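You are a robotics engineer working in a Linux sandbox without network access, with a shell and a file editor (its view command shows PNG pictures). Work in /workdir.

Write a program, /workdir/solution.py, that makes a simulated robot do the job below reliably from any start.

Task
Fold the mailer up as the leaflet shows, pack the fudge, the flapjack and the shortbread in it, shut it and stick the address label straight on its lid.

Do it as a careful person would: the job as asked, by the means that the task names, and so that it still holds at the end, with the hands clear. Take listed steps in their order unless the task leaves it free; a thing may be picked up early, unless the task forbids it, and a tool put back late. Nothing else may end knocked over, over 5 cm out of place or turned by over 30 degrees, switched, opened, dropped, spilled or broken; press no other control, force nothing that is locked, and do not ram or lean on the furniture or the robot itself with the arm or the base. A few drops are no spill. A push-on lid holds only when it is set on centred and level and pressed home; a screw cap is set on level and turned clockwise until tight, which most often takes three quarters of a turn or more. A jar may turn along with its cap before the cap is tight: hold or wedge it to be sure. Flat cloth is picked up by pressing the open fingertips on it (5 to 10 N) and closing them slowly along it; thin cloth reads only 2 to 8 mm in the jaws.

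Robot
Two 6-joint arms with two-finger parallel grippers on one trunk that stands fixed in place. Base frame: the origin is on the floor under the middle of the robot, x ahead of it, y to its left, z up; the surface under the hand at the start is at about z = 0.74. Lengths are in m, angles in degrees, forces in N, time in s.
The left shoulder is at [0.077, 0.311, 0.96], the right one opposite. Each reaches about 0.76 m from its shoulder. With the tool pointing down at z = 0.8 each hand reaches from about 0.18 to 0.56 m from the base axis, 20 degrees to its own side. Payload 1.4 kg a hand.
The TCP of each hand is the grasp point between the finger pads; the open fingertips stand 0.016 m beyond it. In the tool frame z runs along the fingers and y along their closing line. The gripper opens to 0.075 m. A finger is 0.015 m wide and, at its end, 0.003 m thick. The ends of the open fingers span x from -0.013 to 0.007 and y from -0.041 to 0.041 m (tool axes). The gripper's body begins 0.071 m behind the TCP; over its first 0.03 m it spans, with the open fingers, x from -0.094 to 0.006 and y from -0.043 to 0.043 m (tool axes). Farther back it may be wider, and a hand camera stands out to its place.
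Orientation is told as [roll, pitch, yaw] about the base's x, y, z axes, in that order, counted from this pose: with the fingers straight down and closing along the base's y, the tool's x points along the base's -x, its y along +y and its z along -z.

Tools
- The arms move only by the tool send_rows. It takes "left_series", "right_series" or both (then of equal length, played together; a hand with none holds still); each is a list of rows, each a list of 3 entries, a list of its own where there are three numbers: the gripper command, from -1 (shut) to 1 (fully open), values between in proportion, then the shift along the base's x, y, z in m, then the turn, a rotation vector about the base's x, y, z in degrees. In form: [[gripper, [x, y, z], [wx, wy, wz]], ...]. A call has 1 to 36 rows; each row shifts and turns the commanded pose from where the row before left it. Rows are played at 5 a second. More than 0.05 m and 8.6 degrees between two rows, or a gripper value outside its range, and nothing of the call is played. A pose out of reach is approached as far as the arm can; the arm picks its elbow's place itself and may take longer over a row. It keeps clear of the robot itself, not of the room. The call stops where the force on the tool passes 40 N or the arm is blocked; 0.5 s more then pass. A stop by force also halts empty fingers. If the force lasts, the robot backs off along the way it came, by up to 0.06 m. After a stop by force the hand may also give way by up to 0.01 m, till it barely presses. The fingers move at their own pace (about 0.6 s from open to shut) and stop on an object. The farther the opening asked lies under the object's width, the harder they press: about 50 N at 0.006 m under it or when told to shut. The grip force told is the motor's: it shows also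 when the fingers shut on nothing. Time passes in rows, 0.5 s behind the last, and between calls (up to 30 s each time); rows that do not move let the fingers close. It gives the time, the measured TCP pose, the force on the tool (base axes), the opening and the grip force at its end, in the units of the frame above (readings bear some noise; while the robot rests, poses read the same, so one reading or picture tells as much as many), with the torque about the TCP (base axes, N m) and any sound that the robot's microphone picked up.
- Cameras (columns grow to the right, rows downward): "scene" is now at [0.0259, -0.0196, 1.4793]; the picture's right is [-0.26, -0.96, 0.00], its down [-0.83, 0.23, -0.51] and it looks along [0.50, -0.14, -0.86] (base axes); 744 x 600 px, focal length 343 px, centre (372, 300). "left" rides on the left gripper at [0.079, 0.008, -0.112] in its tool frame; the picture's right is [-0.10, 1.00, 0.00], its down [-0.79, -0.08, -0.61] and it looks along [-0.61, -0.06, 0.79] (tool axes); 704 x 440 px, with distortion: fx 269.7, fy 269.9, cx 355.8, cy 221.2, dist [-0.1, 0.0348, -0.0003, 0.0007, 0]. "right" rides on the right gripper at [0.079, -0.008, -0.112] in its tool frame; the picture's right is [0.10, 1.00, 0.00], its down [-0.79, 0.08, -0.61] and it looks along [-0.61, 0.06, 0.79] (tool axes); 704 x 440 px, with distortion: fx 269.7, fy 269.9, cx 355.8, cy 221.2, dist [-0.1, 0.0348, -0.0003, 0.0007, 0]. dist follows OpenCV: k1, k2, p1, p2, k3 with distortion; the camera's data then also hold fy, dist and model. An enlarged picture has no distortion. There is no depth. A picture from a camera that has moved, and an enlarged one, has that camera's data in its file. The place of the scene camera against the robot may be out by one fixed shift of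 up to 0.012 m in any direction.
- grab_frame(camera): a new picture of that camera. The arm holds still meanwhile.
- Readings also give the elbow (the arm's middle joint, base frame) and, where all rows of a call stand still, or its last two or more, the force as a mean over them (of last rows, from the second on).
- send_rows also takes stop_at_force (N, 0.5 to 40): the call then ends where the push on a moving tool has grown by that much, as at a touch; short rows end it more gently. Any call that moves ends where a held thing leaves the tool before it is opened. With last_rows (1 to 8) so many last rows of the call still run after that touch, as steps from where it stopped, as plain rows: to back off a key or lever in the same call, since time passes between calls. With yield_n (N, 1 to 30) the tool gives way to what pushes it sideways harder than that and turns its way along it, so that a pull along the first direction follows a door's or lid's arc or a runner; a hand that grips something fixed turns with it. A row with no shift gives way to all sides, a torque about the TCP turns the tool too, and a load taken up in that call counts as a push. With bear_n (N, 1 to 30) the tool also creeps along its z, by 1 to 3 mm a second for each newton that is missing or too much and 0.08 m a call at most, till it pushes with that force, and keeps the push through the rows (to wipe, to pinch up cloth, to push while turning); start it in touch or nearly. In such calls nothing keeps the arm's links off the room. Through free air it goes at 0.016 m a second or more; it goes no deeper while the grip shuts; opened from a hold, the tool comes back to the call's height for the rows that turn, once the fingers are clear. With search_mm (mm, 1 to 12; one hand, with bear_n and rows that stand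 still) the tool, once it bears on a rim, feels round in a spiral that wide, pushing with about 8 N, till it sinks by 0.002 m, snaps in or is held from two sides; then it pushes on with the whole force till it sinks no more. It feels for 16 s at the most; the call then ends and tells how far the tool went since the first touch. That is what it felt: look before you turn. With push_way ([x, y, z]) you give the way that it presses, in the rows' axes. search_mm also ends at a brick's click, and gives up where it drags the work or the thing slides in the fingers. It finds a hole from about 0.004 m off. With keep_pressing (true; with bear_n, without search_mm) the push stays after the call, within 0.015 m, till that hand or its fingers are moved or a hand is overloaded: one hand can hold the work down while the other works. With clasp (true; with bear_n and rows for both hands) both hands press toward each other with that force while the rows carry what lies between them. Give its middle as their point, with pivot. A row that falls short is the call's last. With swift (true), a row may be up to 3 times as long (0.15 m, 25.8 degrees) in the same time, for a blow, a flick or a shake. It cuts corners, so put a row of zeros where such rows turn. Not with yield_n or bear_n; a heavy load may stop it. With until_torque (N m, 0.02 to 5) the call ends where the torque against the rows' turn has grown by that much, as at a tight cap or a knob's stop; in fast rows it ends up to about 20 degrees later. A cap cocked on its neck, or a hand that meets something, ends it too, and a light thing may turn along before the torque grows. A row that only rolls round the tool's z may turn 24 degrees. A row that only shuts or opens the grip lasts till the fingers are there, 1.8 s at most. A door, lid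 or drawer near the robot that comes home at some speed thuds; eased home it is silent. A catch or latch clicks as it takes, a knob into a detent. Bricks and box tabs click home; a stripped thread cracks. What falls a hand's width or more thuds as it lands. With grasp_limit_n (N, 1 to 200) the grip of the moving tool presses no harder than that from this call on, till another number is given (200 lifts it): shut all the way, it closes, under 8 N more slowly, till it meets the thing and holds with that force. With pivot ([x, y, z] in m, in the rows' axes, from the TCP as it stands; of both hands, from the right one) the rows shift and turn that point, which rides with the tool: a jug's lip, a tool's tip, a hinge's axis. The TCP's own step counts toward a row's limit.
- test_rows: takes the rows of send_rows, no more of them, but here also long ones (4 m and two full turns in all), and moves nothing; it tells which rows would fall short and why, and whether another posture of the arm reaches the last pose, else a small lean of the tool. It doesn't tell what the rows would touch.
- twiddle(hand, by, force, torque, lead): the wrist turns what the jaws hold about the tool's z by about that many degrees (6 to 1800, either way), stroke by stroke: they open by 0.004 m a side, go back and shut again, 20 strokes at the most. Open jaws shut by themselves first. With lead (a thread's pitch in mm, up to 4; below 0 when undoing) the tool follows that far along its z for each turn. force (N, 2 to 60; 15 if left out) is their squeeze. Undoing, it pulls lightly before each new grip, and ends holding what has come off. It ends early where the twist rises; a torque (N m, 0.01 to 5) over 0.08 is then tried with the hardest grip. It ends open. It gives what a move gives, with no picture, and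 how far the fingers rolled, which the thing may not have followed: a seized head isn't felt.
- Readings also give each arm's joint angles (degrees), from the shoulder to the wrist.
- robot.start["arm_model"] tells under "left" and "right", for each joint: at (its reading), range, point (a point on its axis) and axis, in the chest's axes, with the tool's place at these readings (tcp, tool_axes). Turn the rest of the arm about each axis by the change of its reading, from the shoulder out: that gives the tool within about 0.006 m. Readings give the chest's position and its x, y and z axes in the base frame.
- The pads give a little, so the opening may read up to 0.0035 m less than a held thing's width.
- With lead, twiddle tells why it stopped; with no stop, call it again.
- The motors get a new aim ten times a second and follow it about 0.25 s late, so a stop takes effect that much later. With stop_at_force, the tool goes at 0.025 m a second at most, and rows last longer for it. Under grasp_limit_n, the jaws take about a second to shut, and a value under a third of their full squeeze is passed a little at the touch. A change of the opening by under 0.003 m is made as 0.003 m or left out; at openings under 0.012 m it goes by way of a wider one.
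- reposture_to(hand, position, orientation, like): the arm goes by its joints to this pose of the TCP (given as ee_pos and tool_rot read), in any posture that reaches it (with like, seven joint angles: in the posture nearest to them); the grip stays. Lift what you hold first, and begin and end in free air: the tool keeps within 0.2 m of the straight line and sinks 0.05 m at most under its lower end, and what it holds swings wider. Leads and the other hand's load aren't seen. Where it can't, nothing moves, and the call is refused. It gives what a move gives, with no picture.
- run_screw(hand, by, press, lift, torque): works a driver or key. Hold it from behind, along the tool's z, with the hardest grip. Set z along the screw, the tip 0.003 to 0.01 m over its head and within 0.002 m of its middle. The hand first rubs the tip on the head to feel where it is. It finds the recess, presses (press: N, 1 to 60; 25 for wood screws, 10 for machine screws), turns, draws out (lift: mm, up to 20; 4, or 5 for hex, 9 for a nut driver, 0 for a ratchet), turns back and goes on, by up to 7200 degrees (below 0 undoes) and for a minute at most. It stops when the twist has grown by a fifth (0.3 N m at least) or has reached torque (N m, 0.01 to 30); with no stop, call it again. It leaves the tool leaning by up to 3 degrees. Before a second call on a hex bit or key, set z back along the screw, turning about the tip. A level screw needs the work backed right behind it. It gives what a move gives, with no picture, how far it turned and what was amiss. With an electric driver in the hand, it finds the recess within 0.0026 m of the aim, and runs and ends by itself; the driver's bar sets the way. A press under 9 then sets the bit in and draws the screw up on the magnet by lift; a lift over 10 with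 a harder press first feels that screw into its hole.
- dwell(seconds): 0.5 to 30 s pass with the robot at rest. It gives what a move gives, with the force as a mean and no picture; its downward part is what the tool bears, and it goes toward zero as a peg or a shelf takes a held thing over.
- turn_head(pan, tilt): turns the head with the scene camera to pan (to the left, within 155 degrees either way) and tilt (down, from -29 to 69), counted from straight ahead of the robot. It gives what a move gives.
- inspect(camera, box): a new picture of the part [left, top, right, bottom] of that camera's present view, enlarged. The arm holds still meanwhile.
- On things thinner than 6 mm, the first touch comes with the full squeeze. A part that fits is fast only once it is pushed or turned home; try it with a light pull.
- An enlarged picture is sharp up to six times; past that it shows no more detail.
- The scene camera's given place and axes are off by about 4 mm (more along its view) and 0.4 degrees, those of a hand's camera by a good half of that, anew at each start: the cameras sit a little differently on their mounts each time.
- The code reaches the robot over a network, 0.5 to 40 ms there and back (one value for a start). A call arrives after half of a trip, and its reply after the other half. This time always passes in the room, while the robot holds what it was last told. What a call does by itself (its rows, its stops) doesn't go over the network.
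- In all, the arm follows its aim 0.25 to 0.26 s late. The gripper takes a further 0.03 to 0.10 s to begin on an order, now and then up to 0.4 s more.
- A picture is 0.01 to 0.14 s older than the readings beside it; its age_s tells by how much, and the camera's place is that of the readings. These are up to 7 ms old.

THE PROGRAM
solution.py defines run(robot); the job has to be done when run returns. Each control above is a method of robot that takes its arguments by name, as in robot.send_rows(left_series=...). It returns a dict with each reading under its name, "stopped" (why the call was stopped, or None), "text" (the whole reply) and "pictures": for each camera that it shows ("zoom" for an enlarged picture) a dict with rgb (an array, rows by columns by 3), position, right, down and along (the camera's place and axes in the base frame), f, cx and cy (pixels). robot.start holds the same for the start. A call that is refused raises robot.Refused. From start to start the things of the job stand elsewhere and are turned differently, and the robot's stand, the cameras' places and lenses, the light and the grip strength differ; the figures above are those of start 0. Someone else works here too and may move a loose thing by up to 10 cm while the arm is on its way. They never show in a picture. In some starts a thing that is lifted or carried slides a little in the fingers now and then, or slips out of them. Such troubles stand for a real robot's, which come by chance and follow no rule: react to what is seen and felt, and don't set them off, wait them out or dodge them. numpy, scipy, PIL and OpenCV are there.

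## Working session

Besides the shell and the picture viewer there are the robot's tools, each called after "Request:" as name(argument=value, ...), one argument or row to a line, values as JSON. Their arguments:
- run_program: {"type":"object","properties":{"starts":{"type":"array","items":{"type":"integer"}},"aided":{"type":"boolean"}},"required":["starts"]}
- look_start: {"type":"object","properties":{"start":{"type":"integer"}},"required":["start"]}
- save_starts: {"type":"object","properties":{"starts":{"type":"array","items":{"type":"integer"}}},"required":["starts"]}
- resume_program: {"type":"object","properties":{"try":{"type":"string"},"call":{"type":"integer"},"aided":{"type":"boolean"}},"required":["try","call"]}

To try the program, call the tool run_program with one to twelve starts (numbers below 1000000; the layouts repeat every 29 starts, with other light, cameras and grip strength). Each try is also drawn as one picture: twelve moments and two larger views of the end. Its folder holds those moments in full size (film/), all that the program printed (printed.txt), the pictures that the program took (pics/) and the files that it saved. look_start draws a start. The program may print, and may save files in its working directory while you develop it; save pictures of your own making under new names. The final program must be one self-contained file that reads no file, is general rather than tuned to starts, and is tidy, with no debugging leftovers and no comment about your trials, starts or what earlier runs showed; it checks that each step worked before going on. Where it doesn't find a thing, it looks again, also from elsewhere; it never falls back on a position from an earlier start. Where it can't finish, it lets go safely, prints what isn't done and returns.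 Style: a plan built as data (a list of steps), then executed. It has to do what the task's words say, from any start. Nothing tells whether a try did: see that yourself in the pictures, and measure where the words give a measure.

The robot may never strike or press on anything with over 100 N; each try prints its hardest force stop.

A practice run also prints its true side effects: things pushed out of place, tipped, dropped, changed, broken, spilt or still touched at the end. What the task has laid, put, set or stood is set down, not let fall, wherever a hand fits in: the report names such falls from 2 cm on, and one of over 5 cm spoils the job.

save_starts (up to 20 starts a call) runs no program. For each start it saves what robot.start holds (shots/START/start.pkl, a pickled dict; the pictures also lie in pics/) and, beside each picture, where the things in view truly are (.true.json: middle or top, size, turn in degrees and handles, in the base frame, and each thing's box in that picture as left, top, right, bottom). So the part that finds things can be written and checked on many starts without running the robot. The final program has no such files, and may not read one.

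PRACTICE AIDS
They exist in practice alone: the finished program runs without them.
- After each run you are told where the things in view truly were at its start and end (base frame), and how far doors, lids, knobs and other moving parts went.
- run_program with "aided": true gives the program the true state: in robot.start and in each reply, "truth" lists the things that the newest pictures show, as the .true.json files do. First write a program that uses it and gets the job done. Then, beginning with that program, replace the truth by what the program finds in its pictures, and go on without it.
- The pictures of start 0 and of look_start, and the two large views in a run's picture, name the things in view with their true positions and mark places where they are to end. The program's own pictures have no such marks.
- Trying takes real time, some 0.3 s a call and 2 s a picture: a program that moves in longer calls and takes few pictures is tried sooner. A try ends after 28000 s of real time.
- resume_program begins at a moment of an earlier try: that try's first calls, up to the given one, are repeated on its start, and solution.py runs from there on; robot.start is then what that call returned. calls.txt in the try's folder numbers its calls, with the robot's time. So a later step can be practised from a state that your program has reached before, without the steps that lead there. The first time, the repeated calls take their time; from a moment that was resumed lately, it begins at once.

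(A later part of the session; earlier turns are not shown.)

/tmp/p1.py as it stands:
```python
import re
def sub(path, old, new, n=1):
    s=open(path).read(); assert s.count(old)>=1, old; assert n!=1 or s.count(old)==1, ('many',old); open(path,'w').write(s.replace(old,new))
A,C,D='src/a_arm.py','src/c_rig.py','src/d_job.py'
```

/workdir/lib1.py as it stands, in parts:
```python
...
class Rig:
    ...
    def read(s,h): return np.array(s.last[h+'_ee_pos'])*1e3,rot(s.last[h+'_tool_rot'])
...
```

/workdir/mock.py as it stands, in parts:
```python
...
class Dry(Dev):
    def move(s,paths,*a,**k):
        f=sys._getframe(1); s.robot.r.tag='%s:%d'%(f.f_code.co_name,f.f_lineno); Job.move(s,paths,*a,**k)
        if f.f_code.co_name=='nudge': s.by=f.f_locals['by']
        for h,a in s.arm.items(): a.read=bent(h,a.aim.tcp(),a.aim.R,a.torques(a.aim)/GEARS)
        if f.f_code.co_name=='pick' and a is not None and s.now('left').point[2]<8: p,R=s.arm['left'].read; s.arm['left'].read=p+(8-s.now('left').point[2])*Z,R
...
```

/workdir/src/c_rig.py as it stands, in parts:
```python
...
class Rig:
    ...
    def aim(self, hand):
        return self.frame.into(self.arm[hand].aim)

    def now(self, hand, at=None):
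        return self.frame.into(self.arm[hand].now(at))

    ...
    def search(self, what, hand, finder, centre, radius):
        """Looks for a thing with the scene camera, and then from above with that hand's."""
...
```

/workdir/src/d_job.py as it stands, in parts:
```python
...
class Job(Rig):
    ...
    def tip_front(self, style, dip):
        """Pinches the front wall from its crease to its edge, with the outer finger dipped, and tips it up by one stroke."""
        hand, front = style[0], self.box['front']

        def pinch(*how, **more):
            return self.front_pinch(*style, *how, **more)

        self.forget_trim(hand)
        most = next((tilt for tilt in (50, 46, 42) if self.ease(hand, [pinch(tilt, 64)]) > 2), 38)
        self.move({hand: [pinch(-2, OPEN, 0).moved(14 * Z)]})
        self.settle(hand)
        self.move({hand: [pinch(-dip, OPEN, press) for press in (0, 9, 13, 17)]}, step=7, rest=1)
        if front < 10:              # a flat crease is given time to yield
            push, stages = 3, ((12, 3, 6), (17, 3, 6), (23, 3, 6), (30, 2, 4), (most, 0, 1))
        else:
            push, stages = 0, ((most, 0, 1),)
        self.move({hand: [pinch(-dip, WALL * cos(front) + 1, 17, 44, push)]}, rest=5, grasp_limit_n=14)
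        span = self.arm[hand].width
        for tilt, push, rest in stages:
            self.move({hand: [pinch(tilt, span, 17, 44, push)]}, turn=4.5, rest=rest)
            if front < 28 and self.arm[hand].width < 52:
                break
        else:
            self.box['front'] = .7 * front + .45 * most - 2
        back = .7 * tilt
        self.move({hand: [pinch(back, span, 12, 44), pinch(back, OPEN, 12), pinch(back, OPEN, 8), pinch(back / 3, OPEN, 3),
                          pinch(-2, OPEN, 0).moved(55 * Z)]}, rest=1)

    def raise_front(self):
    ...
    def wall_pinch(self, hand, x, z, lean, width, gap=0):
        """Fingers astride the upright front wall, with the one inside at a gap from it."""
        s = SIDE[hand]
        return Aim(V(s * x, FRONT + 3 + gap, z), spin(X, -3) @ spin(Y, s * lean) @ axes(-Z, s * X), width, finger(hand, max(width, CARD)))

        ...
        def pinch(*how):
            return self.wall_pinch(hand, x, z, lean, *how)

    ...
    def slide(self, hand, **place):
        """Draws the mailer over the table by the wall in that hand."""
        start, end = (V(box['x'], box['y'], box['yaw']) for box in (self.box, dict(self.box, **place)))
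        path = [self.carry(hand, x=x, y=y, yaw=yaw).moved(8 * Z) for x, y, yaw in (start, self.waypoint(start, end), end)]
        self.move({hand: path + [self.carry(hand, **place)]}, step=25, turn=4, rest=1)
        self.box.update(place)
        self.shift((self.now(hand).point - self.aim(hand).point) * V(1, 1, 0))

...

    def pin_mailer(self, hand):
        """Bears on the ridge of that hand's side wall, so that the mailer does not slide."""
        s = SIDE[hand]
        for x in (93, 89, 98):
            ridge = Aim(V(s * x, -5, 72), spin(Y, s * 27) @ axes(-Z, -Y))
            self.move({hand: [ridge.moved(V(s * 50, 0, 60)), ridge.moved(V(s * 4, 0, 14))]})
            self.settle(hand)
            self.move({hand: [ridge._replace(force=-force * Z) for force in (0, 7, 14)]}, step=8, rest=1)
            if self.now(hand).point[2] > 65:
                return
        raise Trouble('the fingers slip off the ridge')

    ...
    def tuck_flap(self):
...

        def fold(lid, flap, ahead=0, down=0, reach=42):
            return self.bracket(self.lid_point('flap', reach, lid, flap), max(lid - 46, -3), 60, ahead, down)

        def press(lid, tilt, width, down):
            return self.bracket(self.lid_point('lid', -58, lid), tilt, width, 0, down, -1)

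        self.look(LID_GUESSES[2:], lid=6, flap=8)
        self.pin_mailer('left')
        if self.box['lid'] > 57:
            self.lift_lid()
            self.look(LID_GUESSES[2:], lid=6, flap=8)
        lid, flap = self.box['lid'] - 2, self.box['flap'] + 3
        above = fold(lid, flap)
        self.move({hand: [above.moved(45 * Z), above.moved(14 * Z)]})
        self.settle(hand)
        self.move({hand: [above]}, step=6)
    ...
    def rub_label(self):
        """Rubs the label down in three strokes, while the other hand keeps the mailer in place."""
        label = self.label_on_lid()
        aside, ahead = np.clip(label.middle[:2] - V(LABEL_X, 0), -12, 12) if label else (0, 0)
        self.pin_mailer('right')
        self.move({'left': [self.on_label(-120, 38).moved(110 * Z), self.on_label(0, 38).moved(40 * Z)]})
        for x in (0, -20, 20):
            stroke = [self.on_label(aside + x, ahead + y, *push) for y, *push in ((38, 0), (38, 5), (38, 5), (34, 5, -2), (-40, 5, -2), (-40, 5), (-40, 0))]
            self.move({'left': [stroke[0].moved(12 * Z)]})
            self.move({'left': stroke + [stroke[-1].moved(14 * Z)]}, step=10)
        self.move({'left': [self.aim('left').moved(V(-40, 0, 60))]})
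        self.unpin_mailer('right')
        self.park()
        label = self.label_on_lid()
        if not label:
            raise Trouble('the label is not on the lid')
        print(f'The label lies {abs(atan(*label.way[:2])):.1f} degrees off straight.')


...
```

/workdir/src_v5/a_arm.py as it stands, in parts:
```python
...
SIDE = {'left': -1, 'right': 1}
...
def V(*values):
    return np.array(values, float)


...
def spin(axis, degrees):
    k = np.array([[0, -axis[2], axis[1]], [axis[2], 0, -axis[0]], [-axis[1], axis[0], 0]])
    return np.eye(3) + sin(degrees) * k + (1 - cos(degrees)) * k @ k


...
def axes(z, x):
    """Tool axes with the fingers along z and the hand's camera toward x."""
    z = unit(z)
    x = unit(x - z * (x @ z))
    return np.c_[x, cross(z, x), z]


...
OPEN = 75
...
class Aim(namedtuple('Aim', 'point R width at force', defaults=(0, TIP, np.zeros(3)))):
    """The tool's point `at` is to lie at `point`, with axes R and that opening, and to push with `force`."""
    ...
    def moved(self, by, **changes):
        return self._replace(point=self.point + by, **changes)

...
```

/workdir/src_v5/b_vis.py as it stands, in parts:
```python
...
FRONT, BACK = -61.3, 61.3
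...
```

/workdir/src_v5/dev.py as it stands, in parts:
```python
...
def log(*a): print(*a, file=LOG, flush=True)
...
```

```bash
cd /workdir && awk '/saved 00/,/saved 01/' runs/093_start14/log.txt | grep -v "fit\|park" | cut -c1-170 | head -24; echo; awk '/saved 00/,/saved 02/' runs/093_start4/log.txt | grep -v "park\|withdraw\|settle" | cut -c1-170 | tail -42
```

```text
== saved 00 at call 31 28s M(387 -96 0|-108 t0) LAB(400 -490 815|-102 t0)[0.814, 0.816]
33   zoom M(387 -96 0|-108 t0) LAB(400 -490 815|-102 t0)[0.814, 0.816]
34 32s hover_over_front:990 r [0.4 0.8 2.1][-0.2  0.1 -0.2] F[1 0 1] w74.9/0 M(387 -96 0|-108 t0) LAB(400 -490 815|-102 t0)[0.814, 0.816]
35   zoom M(387 -96 0|-108 t0) LAB(400 -490 815|-102 t0)[0.814, 0.816]
37 34s tip_front:1005 r [0.1 1.6 1.4][-0.2  0.2 -0.1] F[-1  2  1] w74.9/0 M(387 -96 0|-108 t0) LAB(400 -490 815|-102 t0)[0.814, 0.816]
38 34s settle:704 r [0.3 0.  0.8][-0.1  0.1 -0.1] F[0 1 2] w74.9/0 M(387 -96 0|-108 t0) LAB(400 -490 815|-102 t0)[0.814, 0.816]
39 37s tip_front:1007 r [-1.2 -2.1 -0.5][-1.3  0.4  0.2] F[ 2  2 15] w74.2/0 M(387 -96 0|-108 t0) LAB(400 -490 815|-102 t0)[0.814, 0.816]
40 38s tip_front:1012 r [ 0.7 -3.  -0.3][-1.1  0.1 -0. ] F[ 1 -2 16] w63.7/13 M(384 -95 1|-108 t0) LAB(400 -490 815|-102 t0)[0.814, 0.816]
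41 41s tip_front:1015 r [ 2.7 -5.   0.3][-0.3 -0.9  0.2] F[ 0 -5 14] w63.4/12 M(384 -95 0|-108 t0) LAB(400 -490 815|-102 t0)[0.814, 0.816] front=14
42 43s tip_front:1015 r [ 3.3 -4.9  0.9][-0.4 -1.1  0.3] F[-1 -5 15] w63.4/13 M(385 -95 0|-108 t0) LAB(400 -490 815|-102 t0)[0.814, 0.816] front=19
43 45s tip_front:1015 r [ 3.6 -4.7  1.2][-0.3 -1.4  0.6] F[-1 -6 14] w63.4/12 M(385 -95 0|-108 t0) LAB(400 -490 815|-102 t0)[0.814, 0.816] front=25
44 47s tip_front:1015 r [ 4.  -4.8  1.7][-0.5 -1.2  0.6] F[ 0 -4 13] w63.4/12 M(385 -95 0|-108 t0) LAB(400 -490 815|-102 t0)[0.814, 0.816] front=32
45 49s tip_front:1015 r [ 4.3 -4.1  3.4][-0.7 -1.3  1.2] F[ 1 -1 14] w63.4/12 M(385 -95 0|-108 t0) LAB(400 -490 815|-102 t0)[0.814, 0.816] front=52
46 52s tip_front:1021 r [ 0.9 -0.9 -1.9][-0.4 -0.5 -0.1] F[-2  1  0] w74.9/0 M(385 -95 1|-108 t0) LAB(400 -490 815|-102 t0)[0.814, 0.816] front=21
48 53s tip_front:1005 r [-0.1  0.4  2.4][-0.1  0.2  0. ] F[ 4 -1  3] w74.9/0 M(385 -95 1|-108 t0) LAB(400 -490 815|-102 t0)[0.814, 0.816] front=21
49 54s settle:704 r [ 1.6 -0.3 -0.3][-0.2 -0.3 -0.1] F[1 0 1] w74.9/0 M(385 -95 1|-108 t0) LAB(400 -490 815|-102 t0)[0.814, 0.816] front=21
50 55s settle:704 r [0.2 0.  0. ][ 0.  -0.2  0. ] F[1 0 1] w74.9/0 M(385 -95 1|-108 t0) LAB(400 -490 815|-102 t0)[0.814, 0.816] front=21
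51 57s tip_front:1007 r [-2.  -0.8 -0.5][-0.4  0.5  0. ] F[-2  1 16] w74.9/0 M(384 -95 1|-108 t0) LAB(400 -490 815|-102 t0)[0.814, 0.816] front=21
52 59s tip_front:1012 r [-1.5 -1.7 -0.8][-0.4  0.1  0.2] F[-2  0 15] w62.0/15 M(382 -95 1|-108 t0) LAB(400 -490 815|-102 t0)[0.814, 0.816] front=21
53 62s tip_front:1015 r [ 2.9 -0.6  3. ][-0.  -0.6  0.9] F[-4  4 16] w55.8/10 M(382 -95 0|-108 t0) LAB(400 -490 815|-102 t0)[0.814, 0.816] front=76
54   STOP stopped in row 5 (right hand): the force on the tool passed its limit 
54 64s tip_front:1021 r [-0.8  1.  -1.2][0.2 0.2 0.1] F[ 5 -5  3] w72.3/0 stops so far: 1, the hardest at 40 N M(384 -95 1|-108 t0) LAB(400 -490 815|-102 t0)[0.814, 0.816
!! step 1 raise the front wall [('raise_front', 1031), ('tip_front', 1021), ('move', 1788), ('move', 677)] Trouble('the arm was stopped: stopped in row 5 (right hand): th
55 65s withdraw:775 r [ 1.4 -0.2 -0.1][-0.2 -0.2  0. ] F[ 1 -2  2] w74.9/0 stops so far: 1, the hardest at 40 N M(384 -95 1|-108 t0) LAB(400 -490 815|-102 t0)[0.814, 0.81

   fit (429.6 -6.6|-60.3) front=46 q0.57 
   fit (431.1 -5.9|-60.3) front=-2 q0.44 front~2.3
   fit (429.9 -6.5|-60.4) front=17 q0.49 front~2.5
   fit (429.7 -6.6|-60.3) front=46 q0.57 
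   fit (429.7 -6.7|-60.3) front=49 q0.57 
62 78s raise_front:1032 l [-0.1 -1.4 -6.9][-0.3  0.6 -0.3] F[ 0  0 -1] w75.0/0 M(433 -6 1|-61 t0) LAB(478 -372 815|-72 t0)[0.814, 0.816] front=46
== saved 01 at call 62 78s M(433 -6 1|-61 t0) LAB(478 -372 815|-72 t0)[0.814, 0.816] front=46
64 85s grip_front:1066 r [1.  1.3 3.9][ 0.1 -0.  -0.3] F[1 2 3] w75.0/0 M(433 -6 1|-61 t0) LAB(478 -372 815|-72 t0)[0.814, 0.816] front=46
65 88s grip_front:1067 r [ 0.7  9.8 14.1][ 2.2  0.4 -0.2] F[ 0 -3  5] w2.9/11 M(442 -2 0|-62 t0) LAB(478 -372 815|-72 t0)[0.814, 0.816] front=89
66 95s check_card:729 r [ 1.  11.  12.6][ 2.2  0.2 -0.1] F[ 0 -3  5] w3.0/10 M(444 -2 0|-62 t0) LAB(478 -372 815|-72 t0)[0.814, 0.816] front=88
67 102s check_card:729 r [ 0.7 12.3  8.7][ 2.4  0.3 -0.1] F[-1 -1  3] w3.1/9 M(446 -1 0|-62 t0) LAB(478 -372 815|-72 t0)[0.814, 0.816] front=88
68 109s check_card:729 r [ 0.3 12.8  7.3][2.6 0.4 0.1] F[1 3 1] w3.2/10 M(447 -1 0|-62 t0) LAB(478 -372 815|-72 t0)[0.814, 0.816] front=87
!! step 2 draw the mailer near [('draw_in', 1049), ('grip_front', 1071), ('check_card', 731)] Trouble('the front wall is not firmly in the jaws')
69 111s release_front:1080 r [0.6 2.9 0. ][0.2 0.1 0.1] F[ 1  5 -2] w68.8/0 M(446 -2 1|-63 t0) LAB(478 -372 815|-72 t0)[0.814, 0.816] front=46
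70 112s release_front:1081 r [-1.5 -2.  -2.9][-0.6  0.1  0.1] F[-3 -6 -2] w68.8/0 M(446 -2 1|-63 t0) LAB(478 -372 815|-72 t0)[0.814, 0.816] front=46
76   zoom M(446 -2 1|-63 t0) LAB(478 -372 815|-72 t0)[0.814, 0.816]
   fit (444.1 -0.4|-62.1) front=46 bearL=2 q0.65 bearL~1.8
   fit (444.5 -0.2|-62.1)  q0.57 front~3.3 bearL~1.8
   fit (444.2 -0.4|-62.1) front=46 bearL=2 q0.64 bearL~1.8
   fit (444.1 -0.4|-62.1) front=46 bearL=2 q0.65 bearL~1.8
   fit (444.1 -0.4|-62.1) front=46 bearL=2 q0.65 bearL~1.8
   fit (444.3 -0.3|-62.1) front=65 q0.62 front~6.0 bearL~1.9
78 125s grip_front:1066 r [2.2 1.5 2.5][ 0.  -0.4 -0.4] F[1 1 1] w75.0/0 M(446 -2 1|-63 t0) LAB(478 -372 815|-72 t0)[0.814, 0.816] front=46
79 128s grip_front:1067 r [ 1.5  9.6 11.6][2.2 0.3 0.2] F[-1 -3  4] w3.5/6 M(458 3 0|-64 t0) LAB(478 -372 815|-72 t0)[0.814, 0.816] front=87
80 135s check_card:729 r [ 1.1 12.   8.5][2.6 0.3 0.3] F[-1  1  3] w3.2/9 M(460 4 0|-64 t0) LAB(478 -372 815|-72 t0)[0.814, 0.816] front=87
81 147s check_card:729 r [ 0.9 12.   7.1][2.6 0.3 0.4] F[ 0 -1  1] w3.1/9 M(460 4 1|-63 t0) LAB(478 -372 815|-72 t0)[0.814, 0.816] front=88
82 154s check_card:729 r [ 0.5 11.7  5.9][2.4 0.2 0.3] F[0 1 2] w3.1/10 M(460 3 1|-64 t0) LAB(478 -372 815|-72 t0)[0.814, 0.816] front=88
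!! step 2 draw the mailer near [('draw_in', 1049), ('grip_front', 1071), ('check_card', 731)] Trouble('the front wall is not firmly in the jaws')
83 156s release_front:1080 r [ 0.9  3.  -0.8][0.4 0.1 0. ] F[ 1  7 -2] w69.4/0 M(460 2 1|-64 t0) LAB(478 -372 815|-72 t0)[0.814, 0.816] front=47
84 157s release_front:1081 r [-0.2  0.2 -1.9][-0.3  0.2 -0.3] F[-1 -1 -3] w69.4/0 M(460 2 1|-64 t0) LAB(478 -372 815|-72 t0)[0.814, 0.816] front=47
90   zoom M(460 2 1|-64 t0) LAB(478 -372 815|-72 t0)[0.814, 0.816]
   fit (457.9 3.8|-63.8) front=47 bearL=2 q0.64 bearL~1.8
   fit (458.3 4.0|-63.9)  q0.57 front~3.7 bearL~1.8
   fit (458.0 3.8|-63.8) front=46 q0.64 bearL~1.8
   fit (458.0 3.8|-63.8) front=47 q0.64 bearL~1.8
   fit (457.9 3.8|-63.8) front=47 q0.64 bearL~1.8
   fit (458.1 3.9|-63.8) front=65 q0.62 front~6.0 bearL~1.8
92 170s grip_front:1066 r [3.5 1.5 1.9][-0.  -0.1 -0.2] F[1 2 2] w75.0/0 M(460 2 1|-64 t0) LAB(478 -372 815|-72 t0)[0.814, 0.816] front=47
93 174s grip_front:1067 r [1.5 7.5 9.7][2.  0.2 0. ] F[-1 -3  3] w2.1/58 M(467 6 0|-65 t0) LAB(478 -372 815|-72 t0)[0.814, 0.816] front=90
94 174s grip_front:1072 r [0.7 1.7 1. ][-0.2  0.1  0. ] F[0 4 0] w2.1/58 M(467 6 1|-65 t0) LAB(478 -372 815|-72 t0)[0.814, 0.816] front=90
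95 177s slide:1105 r [2.9 8.7 3.6][ 1.9 -0.4  0.5] F[0 0 2] w2.0/58 M(376 -50 3|-90 t2) LAB(478 -372 815|-72 t0)[0.814, 0.816] front=86
== saved 02 at call 95 177s M(376 -50 3|-90 t2) LAB(478 -372 815|-72 t0)[0.814, 0.816] front=86
```

```bash
cd /workdir && python3 - <<'EOF'
import glob,re,collections
tot=collections.Counter(); seqs=[]
for d in sorted(glob.glob('runs/0[789]*/log.txt')):
    L=[l for l in open(d) if re.match(r'\d+ \d+s ',l)]
    i=0
    while i<len(L):
        if 'check_card' in L[i]:
            j=i
            while j<len(L) and 'check_card' in L[j]: j+=1
            f=lambda l:'%s'%('+'.join(re.findall(r'w([\d.]+/\d+)',l)))
            t=lambda l:int(l.split()[1][:-1])
            print(d.split('/')[1],L[i-1].split()[2],L[i-1].split()[3],f(L[i-1]),'->',*['%s(%ds)'%(f(L[k]),t(L[k])-t(L[k-1])) for k in range(i,j)], re.findall(r'front=\d+',L[i-2])[:1])
            i=j
        else: i+=1
    for l in L:
        if re.search(r'grip_front:\d+ . .*w[23]\.\d/\d+',l): tot['g']+=.5
print(tot)
EOF
```

```text
072_start0 grip_front:946 r 3.2/7 -> 3.2/7(8s) ['front=43']
072_start1 grip_front:946 r 2.7/16 -> 2.1/56(2s) ['front=46']
072_start11 grip_front:946 r 2.6/11 -> 2.1/53(3s) ['front=48']
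072_start2 grip_front:946 r 2.7/10 -> 2.1/49(3s) ['front=44']
075_start0 grip_front:972 r 2.6/18 -> 2.0/50(3s) ['front=42']
079_start2 grip_front:997 r 2.9/10 -> 2.1/50(2s) ['front=46']
079_start2 grip_front:997 r 2.5/21 -> 2.5/18(8s) ['front=47']
079_start2 grip_front:997 r 3.2/7 -> 2.1/50(2s) ['front=51']
079_start4 grip_front:997 r 2.7/12 -> 2.1/58(3s) ['front=44']
079_start6 grip_front:997 r 2.5/18 -> 2.7/14(6s) ['front=50']
079_start6 grip_front:997 r 3.4/7 -> 3.4/6(9s) ['front=40']
082_start7 grip_front:1021 r 3.1/8 -> 2.1/51(7s) ['front=50']
082_start7 grip_front:1021 r 3.1/7 -> 2.1/52(8s) ['front=43']
082_start7 grip_front:1021 r 3.4/6 -> 2.1/52(5s) ['front=47']
082_start8 grip_front:1021 r 3.4/7 -> 2.2/51(3s) ['front=44']
087_start12 grip_front:1042 r 3.1/8 -> 2.1/53(2s) ['front=50']
087_start7 grip_front:1042 r 2.9/10 -> 2.1/52(3s) ['front=49']
087_start7 grip_front:1042 r 2.9/10 -> 2.1/52(2s) ['front=41']
087_start9 grip_front:1042 r 3.1/8 -> 2.2/54(2s) ['front=43']
093_start13 grip_front:1067 r 2.6/19 -> 2.1/57(2s) ['front=49']
093_start14 grip_front:1067 r 3.6/6 -> 2.0/53(2s) ['front=36']
093_start14 grip_front:1067 r 2.6/10 -> 2.6/14(7s) 2.0/53(2s) ['front=46']
093_start4 grip_front:1067 r 2.9/11 -> 3.0/10(7s) 3.1/9(7s) 3.2/10(7s) ['front=46']
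093_start4 grip_front:1067 r 3.5/6 -> 3.2/9(7s) 3.1/9(12s) 3.1/10(7s) ['front=46']
Counter({'g': 83.5})
```

```bash
cd /workdir && awk '/saved 19/,/saved 21/' runs/093_start13/log.txt | grep -v "park\|withdraw\|settle" | sed -E 's/(fear|bear|outer|top|inner|wing)[LR]=[0-9]+ ?//g; s/\[0\.8[0-9]*, 0\.8[0-9]*\]//; s/sho\([^)]*\)//; s/\]\[[^]]*\] F/] F/g' | cut -c1-190
```

```text
== saved 19 at call 337 586s M(459 -20 0|-90 t0) fud(56 1 10|1 t0) fla(-55 4 10|-2 t0)  LAB(411 -391 815|-116 t0) 
338   zoom M(459 -20 0|-90 t0) fud(56 1 10|1 t0) fla(-55 4 10|-2 t0)  LAB(411 -391 815|-116 t0) 
   fit (446.1 -25.9|-91.3) front=89 back=90 lid=94 flap=88 q0.78 
339   zoom M(459 -20 0|-90 t0) fud(56 1 10|1 t0) fla(-55 4 10|-2 t0)  LAB(411 -391 815|-116 t0) 
    find_label  None
340 589s stand_aside:764 r [-1.2 -2.9  0.6] F[-3 -1 -1] w0.0/40 M(459 -20 0|-90 t0) fud(56 1 10|1 t0) fla(-55 4 10|-2 t0)  LAB(411 -391 815|-116 t0) front=89
    find_label  (array([ 396.6, -395.3,  815. ]), -26, 1.1)
342   zoom M(459 -20 0|-90 t0) fud(56 1 10|1 t0) fla(-55 4 10|-2 t0)  LAB(411 -391 815|-116 t0) front=89 flap=88
    find_label  (array([ 397.2, -395.1,  815. ]), -26, 1.2)
343 595s peel_label:1613 r [ 1.2 -1.8  3.9] F[ 0 -1  2] w34.7/0 M(459 -20 0|-90 t0) fud(56 1 10|1 t0) fla(-55 4 10|-2 t0)  LAB(411 -391 815|-116 t0) front=89
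    find_label  (array([ 398.1, -393.7,  815. ]), -24, 1.8)
345 596s peel_label:1621 r [ 0.7 -0.   2.1] F[-1  1  6] w34.7/0  LAB(411 -391 815|-116 t0) front=89 flap=88 lid=91 back=91
348 599s peel_label:1623 r [0.1 0.1 0.3] F[-1 -2  2] w34.7/0  LAB(411 -391 815|-116 t0) front=89 flap=88 lid=91 back=91
349 600s peel_label:1625 r [ 0.1  0.4 -2.4] F[ 0  0 -2] w34.7/0  LAB(412 -392 822|-116 t0) front=89 flap=88 lid=91 back=91
350 602s peel_label:1626 r [3.  6.6 5.5] F[0 1 3] w0.3/58  LAB(415 -393 826|-116 t0) front=89 flap=88 lid=91 back=91
351 606s peel_label:1627 r [ 0.7  1.3 -2.6] F[ 0  0 -1] w0.3/57  LAB(415 -394 863|-116 t51) lid=91 front=89 flap=88 back=91
352 606s peel_label:1628 r [-1.   2.2 -2. ] F[ 0  1 -4] w0.3/57  LAB(417 -393 895|-116 t47)[0.862, 0.928] lid=91 front=89 flap=88 back=91
353   zoom M(459 -20 0|-90 t0)  LAB(416 -393 894|-116 t49)[0.86, 0.928] lid=91 front=89
   fit (446.1 -25.8|-91.4) front=89 back=90 lid=96 flap=88 q0.79 
354 610s stick_label:1663 r [-2.3  1.1 -1.3] F[ 1 -2 -3] w0.3/57 M(459 -20 0|-90 t0)  LAB(463 -43 855|-93 t36) lid=91 front=89 flap=88 back=91 
355   zoom M(459 -20 0|-90 t0)  LAB(462 -43 854|-93 t37) lid=91 front=89 flap=88 back=91 
   in jaws [ 3.1 -2.7]
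356 611s stick_label:1665 r [-3.   0.7 -0.6] F[-2 -2  5] w0.3/57 M(459 -20 0|-90 t0)  LAB(462 -39 850|-90 t38) lid=91 flap=88 front=89 back=91 
360 616s stick_label:1667 r [0.2 0.1 3.6] F[1 0 2] w0.3/57 M(459 -20 0|-90 t0)  LAB(459 -44 822|-90 t10) lid=91 flap=88 front=89 back=91 
361 620s stick_label:1668 l [-0.2 -1.9  5.7] F[-4 -7  2] w0.0/44 M(459 -20 0|-90 t0)  LAB(459 -44 822|-90 t10) lid=91 flap=88 front=89 back=91 
362 622s stick_label:1669 l [-1.2  2.2  4.5] F[-2 -6  4] w0.0/44 M(459 -20 0|-90 t0)  LAB(459 -44 821|-90 t13) lid=91 back=91 flap=88 front=89 
363 623s stick_label:1670 r [ 1.4 -2.1 -0.9] F[ 1  0 -3] w20.3/0 M(458 -20 0|-90 t0)  LAB(457 -44 819|-90 t11) lid=91 back=91 flap=88 front=89 
364 625s stick_label:1671 r [ 2.1 -2.1  0.4] F[ 2  1 -6] w20.3/0 M(458 -20 0|-90 t0)  LAB(456 -44 811|-90 t2) lid=91 back=91 front=89 flap=88 
365 626s stick_label:1672 r [ 1.  -0.1  1.1] F[-3  3 -4] w20.3/0 l [-0.2  1.2  4.2] F[-1 -2  6] w0.0/43 M(458 -20 0|-90 t0)  LAB(456 -44 811|-90 t1) lid=91 back=91 flap=88 front=89 
366 628s stick_label:1673 l [-1.8  0.6 -6.1] F[-3 -9 -1] w0.0/44 M(458 -20 0|-90 t0)  LAB(456 -44 810|-90 t2) lid=91 back=91 flap=88 front=89 
368   zoom  LAB(456 -44 810|-90 t2) front=89 flap=88
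   fit (445.5 -26.0|-91.3) front=89 back=90 lid=96 flap=88 q0.79 
369   zoom M(458 -20 0|-90 t0)  LAB(456 -44 810|-90 t2) 
    find_label  (array([445.5, -48.4, 810. ]), -2, 0.8)
== saved 20 at call 369 633s M(458 -20 0|-90 t0)  LAB(456 -44 810|-90 t2) 
370   zoom  LAB(456 -44 810|-90 t2) front=89 flap=88 lid=91
   fit (445.7 -26.0|-91.4) front=89 back=90 lid=96 flap=88 q0.79 
371   zoom M(458 -20 0|-90 t0)  LAB(456 -44 810|-90 t2) 
    find_label  (array([445.6, -47.8, 810. ]), -2, 0.9)
372 636s pin_mailer:1518 r [ 1.2 -0.   3.9] F[-1  4  1] w0.0/44 M(458 -20 0|-90 t0)  LAB(456 -44 810|-90 t2) lid=91 flap=88 front=89 back=91 
375 640s pin_mailer:1520 r [ 4.7 -1.2 -6.8] F[-1  4 13] w0.0/44 M(458 -20 0|-90 t0)  LAB(456 -44 810|-90 t2) lid=91 flap=88 front=89 back=91 
376 643s rub_label:1683 l [ 2.4 -1.7  4.7] F[0 4 0] w0.0/44 M(458 -20 0|-90 t0)  LAB(456 -44 810|-90 t2) lid=91 back=91 flap=88 front=89 
377 644s rub_label:1686 l [2.4 0.3 5.2] F[ -5 -10   2] w0.0/44 M(458 -20 0|-90 t0)  LAB(456 -44 810|-90 t2) lid=91 back=91 flap=88 front=89 
378 648s rub_label:1687 l [-1.8 -2.4 -4.9] F[-2 -1 -4] w0.0/43 M(453 -20 0|-90 t0)  LAB(450 -44 810|-90 t2) lid=91 flap=88 front=89 back=91 
379 649s rub_label:1686 l [0.5 0.4 1.7] F[ -4 -10   1] w0.0/44 M(453 -20 0|-90 t0)  LAB(450 -44 810|-90 t2) lid=91 back=91 flap=88 front=89
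380 654s rub_label:1687 l [-0.8 -1.6 -2.8] F[ 0  0 -5] w0.0/44 M(446 -20 0|-90 t0)  LAB(443 -45 810|-90 t2) lid=91 flap=88 front=89 
381 655s rub_label:1686 l [-1.   0.1  2.7] F[ -6 -11   1] w0.0/44 M(446 -20 0|-90 t0)  LAB(443 -45 810|-90 t2) lid=91 back=91 flap=88 front=89 
382 659s rub_label:1687 l [-2.1 -1.  -4.6] F[-1  1 -3] w0.0/44 M(383 -13 0|-103 t0)  LAB(375 -36 810|-103 t2) lid=91 back=91 flap=88 front=89 
383 660s rub_label:1688 l [-0.1  1.9 -2.1] F[ 2  3 -2] w0.0/44 M(383 -13 0|-103 t0)  LAB(375 -36 810|-103 t2) lid=91 back=91 flap=88 front=89
384 662s unpin_mailer:1527 r [-0.9  0.4 -7.4] F[ 0  5 -2] w0.0/44 M(383 -13 0|-103 t0)  LAB(375 -36 810|-103 t2) lid=91 back=91 flap=88 front=89 
386   zoom  LAB(375 -36 810|-103 t2) lid=91
   fit (482.0 -27.1|-91.0) front=89 back=90 lid=96 flap=88 q0.22 
387   zoom  LAB(375 -36 810|-103 t2) lid=91 front=89
388   zoom  LAB(375 -36 810|-103 t2) lid=91 front=89
   fit (369.6 -18.3|-103.8) front=89 back=90 lid=97 flap=88 q0.76 
   fit (369.6 -18.3|-103.8) front=89 back=90 lid=97 flap=88 q0.76 
   fit (369.6 -18.3|-103.8) front=89 back=90 lid=97 flap=88 q0.76 
   fit (369.6 -18.3|-103.8) front=89 back=90 lid=97 flap=88 q0.76 
389   zoom M(383 -13 0|-103 t0)  LAB(375 -36 810|-103 t2) 
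    find_label  (array([365.2, -39.4, 810. ]), -14, 0.9)
== saved 21 at call 389 665s M(383 -13 0|-103 t0)  LAB(375 -36 810|-103 t2) 
```

```bash
cd /workdir && for d in runs/0[789]*; do awk -v d=$(basename $d) '/saved 20/{f=1} f&&/pin_mailer:.*F\[ *-?[0-9]+ +-?[0-9]+ +1[0-9]\]/&&!/unpin/{match($0,/ [lr] \[[^]]*\]/); p=substr($0,RSTART,RLENGTH)} f&&/rub_label|saved 20/{match($0,/M\([^)]*\)/); m=substr($0,RSTART,RLENGTH); if(m!=l) s=s" "m; l=m} END{if(f) print d,p,s}' $d/log.txt; done | sed 's/ t0//g' | cut -c1-200; echo; grep -h "pin_mailer.* l .*F\[ *-\?[0-9]* *-\?[0-9]* *1[0-9]\]" runs/0[789]*/log.txt | grep -v unpin | grep -o " l \[[^]]*\]" | tr '\n' ' '
```

```text
075_start1   M(416 -38 0|-87)
079_start5  r [2.9 1.2 0.9]  M(429 -34 0|-92) M(428 -33 0|-92)
079_start6  r [ 5.   0.5 -1.3]  M(464 -15 0|-90) M(462 -15 0|-89) M(460 -15 0|-88) M(458 -14 0|-88)
081_start5  r [ 3.5 -1.1  0.7]  M(430 -33 0|-92) M(429 -33 0|-92)
082_start2  r [ 2.3 -1.3 -1.6]  M(443 -27 0|-92) M(442 -27 0|-92) M(441 -27 0|-91)
087_start7  r [ 4.7  1.  -3.3]  M(452 -33 0|-91) M(452 -32 0|-91) M(448 -32 0|-90) M(438 -33 0|-90) M(428 -34 0|-91)
087_start9  r [ 1.2 -0.2  0. ]  M(444 -21 0|-91) M(443 -20 0|-91) M(441 -20 0|-90) M(440 -20 0|-90)
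093_start12  r [1.6 1.1 0. ]  M(454 -23 0|-90) M(453 -23 0|-89)
093_start13  r [ 4.7 -1.2 -6.8]  M(458 -20 0|-90) M(453 -20 0|-90) M(446 -20 0|-90) M(383 -13 0|-103)
093_start14  r [ 2.3  0.4 -1.1]  M(454 -16 0|-89) M(453 -15 0|-89) M(452 -15 0|-88) M(451 -15 0|-88)
093_start4  r [ 1.4  0.6 -1.1]  M(456 -25 0|-90) M(455 -25 0|-89) M(454 -24 0|-89) M(453 -24 0|-89)

 l [-4.5  1.  -0.4]  l [-2.1  1.4 -0.4]  l [-1.2  2.6 -0.6]  l [-4.6  1.  -1.7]  l [-1.5  0.8  0.1]  l [-3.6 -0.9 -2.6]  l [-1.   1.4  0.3]  l [-4.6  1.7 -0.4]  l [-1.7  1.4  0.4]  l [-2.9  1.5  0.3]  l [-1.2 -1.   0.3]  l [-2.3  1.1  0.5]  l [-2.2  1.   0.1]  l [-6.1 -0.5 -5.6]  l [-1.7  0.8  0.2]  l [-0.7  1.2  0.3]  l [-1.9  1.2 -1.1]  l [-2.9 -0.8 -1.8]  l [-1.8 -0.3  0.1] 
```

```bash
cd /workdir && cat > /tmp/ed.py <<'EOF'
exec(open('/tmp/p1.py').read())
sub(D, '''    def pin_mailer(self, hand):
        """Bears on the ridge of that hand's side wall, so that the mailer does not slide."""
        s = SIDE[hand]
        for x in (93, 89, 98):
            ridge = Aim(V(s * x, -5, 72), spin(Y, s * 27) @ axes(-Z, -Y))''', '''    def pin_mailer(self, hand, x):
        """Bears on the ridge of that hand's side wall, that far from the middle, so that the mailer does not slide."""
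        s = SIDE[hand]
        for more in (0, -3, 4):
            ridge = Aim(V(s * (x + more), -5, 72), spin(Y, s * 27) @ axes(-Z, -Y))''')
sub(D, "if self.now(hand).point[2] > 65:", "if self.now(hand).point[2] > 67.5:")
sub(D, "self.pin_mailer('left')", "self.pin_mailer('left', 91.5)")
sub(D, "self.pin_mailer('right')", "self.pin_mailer('right', 88)")
sub(D, '''        back = .7 * tilt
        self.move({hand: [pinch(back, span, 12, 44), pinch(back, OPEN, 12), pinch(back, OPEN, 8), pinch(back / 3, OPEN, 3),
                          pinch(-2, OPEN, 0).moved(55 * Z)]}, rest=1)
''', '''        back, span = .7 * tilt, self.arm[hand].width
        opening = [pinch(back, width, 9) for width in np.linspace(span + 5, OPEN, 4)]
        self.move({hand: [pinch(back, span, 12, 44), *opening, pinch(back / 3, OPEN, 3), pinch(-2, OPEN, 0).moved(55 * Z)]}, rest=1)
''')
EOF
python3 /tmp/ed.py; cat > e.py <<'EOF'
TRIES=1
LAST=2
class T(Dev):
    def check_card(s, what, hand):
        if s.arm[hand].squeeze > 25: return
        base = s.aim(hand)
        def again():
            s.move({hand: [base._replace(width=w) for w in (30, 30, 30, 23, 16, 9, 0)]}, rest=1, grasp_limit_n=200); log('   again', s.arm[hand].squeeze)
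        def tilt(a, w=0):
            c = V(0, FRONT, 1.5); Q = spin(X, a)
            return base._replace(point=c + Q @ (base.point - c), R=Q @ base.R, width=w)
        tests = {
         'tilt out 20': lambda: s.move({hand: [tilt(20), tilt(20).moved(Z), base]}, rest=1),
         'tilt out reshut': lambda: (s.move({hand: [tilt(20, 14), tilt(20, 14), tilt(20, 14).moved(Z*.1), tilt(20)]}, rest=2), s.move({hand: [base]})),
         'limit 45': lambda: s.move({hand: [base]}, rest=2, grasp_limit_n=45),
         'wide reshut': lambda: s.move({hand: [base._replace(width=w) for w in (40, 40, 40, 0)]}, rest=2),
         'lift': lambda: s.move({hand: [base.moved(20 * Z), base.moved(25*Z), base]}, rest=1),
         'small reshut': lambda: s.move({hand: [base._replace(width=w) for w in (7, 7, 7, 0)]}, rest=2),
        }
        for rnd in range(2):
            for name, f in tests.items():
                for _ in range(3):
                    if s.arm[hand].squeeze > 25: again()
                if s.arm[hand].squeeze > 25:
                    s.move({hand: [base._replace(width=w) for w in (30,45,60,75,75,75)]}, rest=6)
                    s.move({hand: [base._replace(width=w) for w in (63,56,49,42,35,28,21,14,0)]}, rest=1, grasp_limit_n=200)
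                w0 = s.arm[hand].squeeze
                f(); log('TEST', name, w0, '->', s.arm[hand].squeeze)
DEV=T
EOF
./mk 093_start4 01
```

```text
resume 093_start4 62
```

Request:
resume_program(
  try="093_start4",
  call=62,
  aided=true,
)

```text
start 4: the program ran to its end; ended at 91 s after 5 calls; force stops 0; side effects: bakes box front is still touched; picture: runs/094_start4/film.png
truly, at the start (base frame, m): mailer middle [0.44, -0.002, 0.741], turned -61.0 degrees; fudge middle [0.502, 0.286, 0.756], turned -84.0 degrees; mailer inside top [0.443, 0.0, 0.743], turned -61.0 degrees; flapjack middle [0.588, 0.3, 0.756], turned -81.0 degrees; shortbread middle [0.674, 0.313, 0.756], turned -78.0 degrees; address label middle [0.478, -0.372, 0.815], turned -72.0 degrees; mailer left inner wall middle [0.338, 0.18, 0.741], turned to 0.0 degrees (shut 90.0, open 0.0); mailer left wall top middle [0.356, 0.148, 0.741], turned to 0.0 degrees (shut 90.0, open 0.0); mailer left back ear middle [0.463, 0.151, 0.741], turned to 0.0 degrees (shut 90.0, open 0.0); mailer left outer wall middle [0.375, 0.114, 0.741], turned to 0.0 degrees (shut 90.0, open 0.0); mailer left lid wing middle [0.551, 0.19, 0.741], turned to 0.0 degrees (shut 90.0, open 0.0); label feeder middle [0.514, -0.36, 0.777], turned -72.0 degrees; home bakes board middle [0.588, 0.3, 0.744], turned -81.0 degrees; mailer left front ear middle [0.297, 0.059, 0.741], turned to -0.0 degrees (shut 90.0, open 0.0); orange t-shirt middle [0.42, 0.511, 0.751], its own corners (two of the hem, then the upper outer ends) [[0.54, 0.535, 0.753], [0.538, 0.47, 0.749], [0.452, 0.441, 0.749], [0.453, 0.584, 0.751]], the middle of its top edge [0.545, 0.514, 0.748], 27% lying open;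 mailer back wall middle [0.524, 0.045, 0.741], turned to -0.0 degrees (shut 90.0, open 0.0)
truly, at the end (base frame, m): mailer middle [0.376, -0.049, 0.745], turned -90.0 degrees; fudge middle [0.502, 0.286, 0.756], turned -84.0 degrees; mailer inside top [0.38, -0.049, 0.746], turned -90.0 degrees; flapjack middle [0.588, 0.3, 0.756], turned -81.0 degrees; shortbread middle [0.674, 0.313, 0.756], turned -78.0 degrees; address label middle [0.478, -0.372, 0.815], turned -72.0 degrees; mailer right front ear middle [0.313, -0.172, 0.779], turned to 0.0 degrees (shut 90.0, open 0.0); mailer front wall middle [0.312, -0.049, 0.781], turned to 85.3 degrees (shut 90.0, open 0.0); mailer right outer wall middle [0.376, -0.182, 0.744], turned to 0.5 degrees (shut 90.0, open 0.0); mailer right wall top middle [0.376, -0.219, 0.744], turned to -0.0 degrees (shut 90.0, open 0.0); mailer right inner wall middle [0.376, -0.257, 0.744], turned to -0.0 degrees (shut 90.0, open 0.0); mailer right back ear middle [0.471, -0.171, 0.742], turned to 0.4 degrees (shut 90.0, open 0.0); mailer back wall middle [0.472, -0.048, 0.742], turned to 2.0 degrees (shut 90.0, open 0.0); mailer left front ear middle [0.312, 0.073, 0.781], turned to 0.0 degrees (shut 90.0, open 0.0); mailer left outer wall middle [0.375, 0.084, 0.746], turned to 0.0 degrees (shut 90.0, open 0.0); mailer right lid wing middle [0.567, -0.161, 0.742], turned to 0.3 degrees (shut 90.0, open 0.0)
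truly, parts that move: mailer left inner wall turns from 90 (shut) to 0 (open) degrees: 0 at the start, 0 to 0 on the way, -0 at the end; mailer left wall top turns from 90 (shut) to 0 (open) degrees: 0 at the start, 0 to 0 on the way, -0 at the end; mailer left back ear turns from 90 (shut) to 0 (open) degrees: 0 at the start, 0 to 0 on the way, 0 at the end; mailer left outer wall turns from 90 (shut) to 0 (open) degrees: 0 at the start, 0 to 0.1 on the way, 0 at the end; mailer left lid wing turns from 90 (shut) to 0 (open) degrees: 0 at the start, 0 to 0 on the way, 0 at the end; mailer left front ear turns from 90 (shut) to 0 (open) degrees: -0 at the start, -0 to -0 on the way, 0 at the end; mailer back wall turns from 90 (shut) to 0 (open) degrees: -0 at the start, -0.2 to 2 on the way, 2 at the end; mailer right front ear turns from 90 (shut) to 0 (open) degrees: -0 at the start, -0 to -0 on the way, 0 at the end
```

```bash
cd /workdir && cat > e.py <<'EOF'
TRIES=1
LAST=2
class T(Dev):
    def check_card(s, what, hand):
        base = s.aim(hand)
        def tilt(a, w=0):
            c = V(0, FRONT, 1.5); Q = spin(X, a)
            return base._replace(point=c + Q @ (base.point - c), R=Q @ base.R, width=w)
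        tests = {
         'tilt out 20': lambda: s.move({hand: [tilt(20), tilt(20).moved(Z), base]}, rest=1),
         'tilt out reshut': lambda: (s.move({hand: [tilt(20, 14), tilt(20, 14), tilt(20, 14).moved(Z*.1), tilt(20)]}, rest=2), s.move({hand: [base]})),
         'limit 45': lambda: s.move({hand: [base]}, rest=2, grasp_limit_n=45),
         'wide reshut': lambda: s.move({hand: [base._replace(width=w) for w in (40, 40, 40, 0)]}, rest=2),
         'lift': lambda: s.move({hand: [base.moved(20 * Z), base.moved(25*Z), base]}, rest=1),
         'small reshut': lambda: s.move({hand: [base._replace(width=w) for w in (7, 7, 7, 0)]}, rest=2),
        }
        def pinch(*how): return s.wall_pinch(hand, 70, 10, 25, *how)
        for rnd in range(2):
            for name, f in tests.items():
                for _ in range(4):
                    if s.arm[hand].squeeze > 25:
                        s.move({hand: [pinch(w) for w in (13,21,29,37,45,53,61,69,75)]}, rest=5)
                        s.move({hand: [pinch(w) for w in (63,56,49,42,35,28,21,14,0)]}, rest=2, grasp_limit_n=200)
                w0 = s.arm[hand].squeeze
                if w0 < 25: f()
                log('TEST', name, w0, '->', s.arm[hand].squeeze)
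DEV=T
EOF
./mk 093_start4 01
```

```text
resume 093_start4 62
```

Request:
resume_program(
  try="093_start4",
  call=62,
  aided=true,
)

```text
start 4: the program ran to its end; ended at 243 s after 56 calls; force stops 0; side effects: bakes box front is still touched; picture: runs/095_start4/film.png
truly, at the start (base frame, m): mailer middle [0.44, -0.002, 0.741], turned -61.0 degrees; fudge middle [0.502, 0.286, 0.756], turned -84.0 degrees; mailer inside top [0.443, 0.0, 0.743], turned -61.0 degrees; flapjack middle [0.588, 0.3, 0.756], turned -81.0 degrees; shortbread middle [0.674, 0.313, 0.756], turned -78.0 degrees; address label middle [0.478, -0.372, 0.815], turned -72.0 degrees; mailer left inner wall middle [0.338, 0.18, 0.741], turned to 0.0 degrees (shut 90.0, open 0.0); mailer left wall top middle [0.356, 0.148, 0.741], turned to 0.0 degrees (shut 90.0, open 0.0); mailer left back ear middle [0.463, 0.151, 0.741], turned to 0.0 degrees (shut 90.0, open 0.0); mailer left outer wall middle [0.375, 0.114, 0.741], turned to 0.0 degrees (shut 90.0, open 0.0); mailer left lid wing middle [0.551, 0.19, 0.741], turned to 0.0 degrees (shut 90.0, open 0.0); label feeder middle [0.514, -0.36, 0.777], turned -72.0 degrees; home bakes board middle [0.588, 0.3, 0.744], turned -81.0 degrees; mailer left front ear middle [0.297, 0.059, 0.741], turned to -0.0 degrees (shut 90.0, open 0.0); orange t-shirt middle [0.42, 0.511, 0.751], its own corners (two of the hem, then the upper outer ends) [[0.54, 0.535, 0.753], [0.538, 0.47, 0.749], [0.452, 0.441, 0.749], [0.453, 0.584, 0.751]], the middle of its top edge [0.545, 0.514, 0.748], 27% lying open; mailer back wall middle [0.524, 0.045, 0.741], turned to -0.0 degrees (shut 90.0, open 0.0)
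truly, at the end (base frame, m): mailer middle [0.378, -0.052, 0.745], turned -90.0 degrees; fudge middle [0.502, 0.287, 0.756], turned -84.0 degrees; mailer inside top [0.382, -0.052, 0.746], turned -90.0 degrees; flapjack middle [0.588, 0.301, 0.756], turned -81.0 degrees; shortbread middle [0.674, 0.315, 0.756], turned -78.0 degrees; address label middle [0.478, -0.372, 0.815], turned -72.0 degrees; mailer right front ear middle [0.316, -0.175, 0.781], turned to 0.5 degrees (shut 90.0, open 0.0); mailer front wall middle [0.315, -0.052, 0.782], turned to 84.9 degrees (shut 90.0, open 0.0); mailer right outer wall middle [0.378, -0.185, 0.745], turned to 0.4 degrees (shut 90.0, open 0.0); mailer right wall top middle [0.378, -0.223, 0.745], turned to -0.1 degrees (shut 90.0, open 0.0); mailer right inner wall middle [0.379, -0.26, 0.744], turned to -0.1 degrees (shut 90.0, open 0.0); mailer right back ear middle [0.473, -0.174, 0.742], turned to 0.4 degrees (shut 90.0, open 0.0); mailer back wall middle [0.474, -0.052, 0.742], turned to 2.7 degrees (shut 90.0, open 0.0); mailer left front ear middle [0.315, 0.07, 0.782], turned to 0.0 degrees (shut 90.0, open 0.0); mailer left outer wall middle [0.378, 0.081, 0.746], turned to -0.0 degrees (shut 90.0, open 0.0); mailer left back ear middle [0.473, 0.071, 0.743], turned to 0.2 degrees (shut 90.0, open 0.0)
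truly, parts that move: mailer left inner wall turns from 90 (shut) to 0 (open) degrees: 0 at the start, 0 to 0 on the way, -0 at the end; mailer left wall top turns from 90 (shut) to 0 (open) degrees: 0 at the start, 0 to 0 on the way, 0 at the end; mailer left back ear turns from 90 (shut) to 0 (open) degrees: 0 at the start, 0 to 0.2 on the way, 0.2 at the end; mailer left outer wall turns from 90 (shut) to 0 (open) degrees: 0 at the start, 0 to 0.1 on the way, -0 at the end; mailer left lid wing turns from 90 (shut) to 0 (open) degrees: 0 at the start, 0 to 0 on the way, 0 at the end; mailer left front ear turns from 90 (shut) to 0 (open) degrees: -0 at the start, -0 to -0 on the way, 0 at the end; mailer back wall turns from 90 (shut) to 0 (open) degrees: -0 at the start, -0.1 to 2.7 on the way, 2.7 at the end; mailer front wall turns from 90 (shut) to 0 (open) degrees: 46.1 at the start, 42.6 to 91.3 on the way, 84.9 at the end
```

```bash
cd /workdir && grep -a "TEST\|EXC\|!!" runs/095*/log.txt; grep -o "^[0-9]* [0-9]*s [a-z_<>]*:\|w[0-9]\.[0-9]/[0-9]*" runs/095*/log.txt | paste -s | sed -E 's/[0-9]+ [0-9]+s check_card:\t//g' | cut -c1-1500
```

```text
TEST tilt out 20 58.3 -> 58.3
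TEST tilt out reshut 58.6 -> 58.6
TEST limit 45 12.1 -> 58.1
TEST wide reshut 11.1 -> 9.1
TEST lift 9.1 -> 8.4
TEST small reshut 8.4 -> 17.3
TEST tilt out 20 17.3 -> 16.9
TEST tilt out reshut 16.9 -> 58.6
TEST limit 45 6.3 -> 58.5
TEST wide reshut 6.9 -> 57.9
TEST lift 8.2 -> 8.0
TEST small reshut 8.0 -> 55.3
64 84s grip_front:	65 88s grip_front:	w2.1/58	w2.1/54	w2.1/57	w2.1/58	w2.1/58	w2.1/58	w2.1/58	w2.1/58	w2.1/59	w2.1/58	w2.1/57	w2.7/12	88 156s <lambda>:	w2.1/58	w2.1/58	w2.1/58	w2.1/58	w2.7/11	97 187s <lambda>:	w3.1/9	98 188s <lambda>:	w2.9/8	99 196s <lambda>:	w2.6/17	100 198s <lambda>:	w2.6/17	101 200s <lambda>:	w2.1/58	102 201s <lambda>:	w2.1/59	w3.4/6	105 209s <lambda>:	w2.1/58	w2.1/58	w3.2/7	110 223s <lambda>:	w2.1/58	w2.1/58	w3.0/8	115 237s <lambda>:	w3.0/8	116 239s <lambda>:	w2.1/55	117 240s grip_front:	w2.1/55	118 243s slide:	w2.1/56
```

```bash
cd /workdir && cat > e.py <<'EOF'
TRIES=1
LAST=2
class T(Dev):
    def check_card(s, what, hand):
        base = s.aim(hand)
        def pinch(*how): return s.wall_pinch(hand, 70, 10, 25, *how)
        n = 0
        for rnd in range(26):
            if s.arm[hand].squeeze > 25:
                s.move({hand: [pinch(w) for w in (13,21,29,37,45,53,61,69,75)]}, rest=3)
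                s.move({hand: [pinch(w) for w in (63,56,49,42,35,28,21,14,0)]}, rest=2, grasp_limit_n=200)
            w0 = s.arm[hand].squeeze
            if w0 < 25:
                t = s.robot.clock
                s.move({hand: [base]}, rest=2, grasp_limit_n=45); w1 = s.arm[hand].squeeze; t1 = s.robot.clock
                s.move({hand: [base]}, grasp_limit_n=200)
                log('TEST', w0, '->', w1, s.arm[hand].squeeze, '%.1f %.1f' % (t1 - t, s.robot.clock - t1))
DEV=T
EOF
./mk 093_start4 01
```

```text
resume 093_start4 62
```

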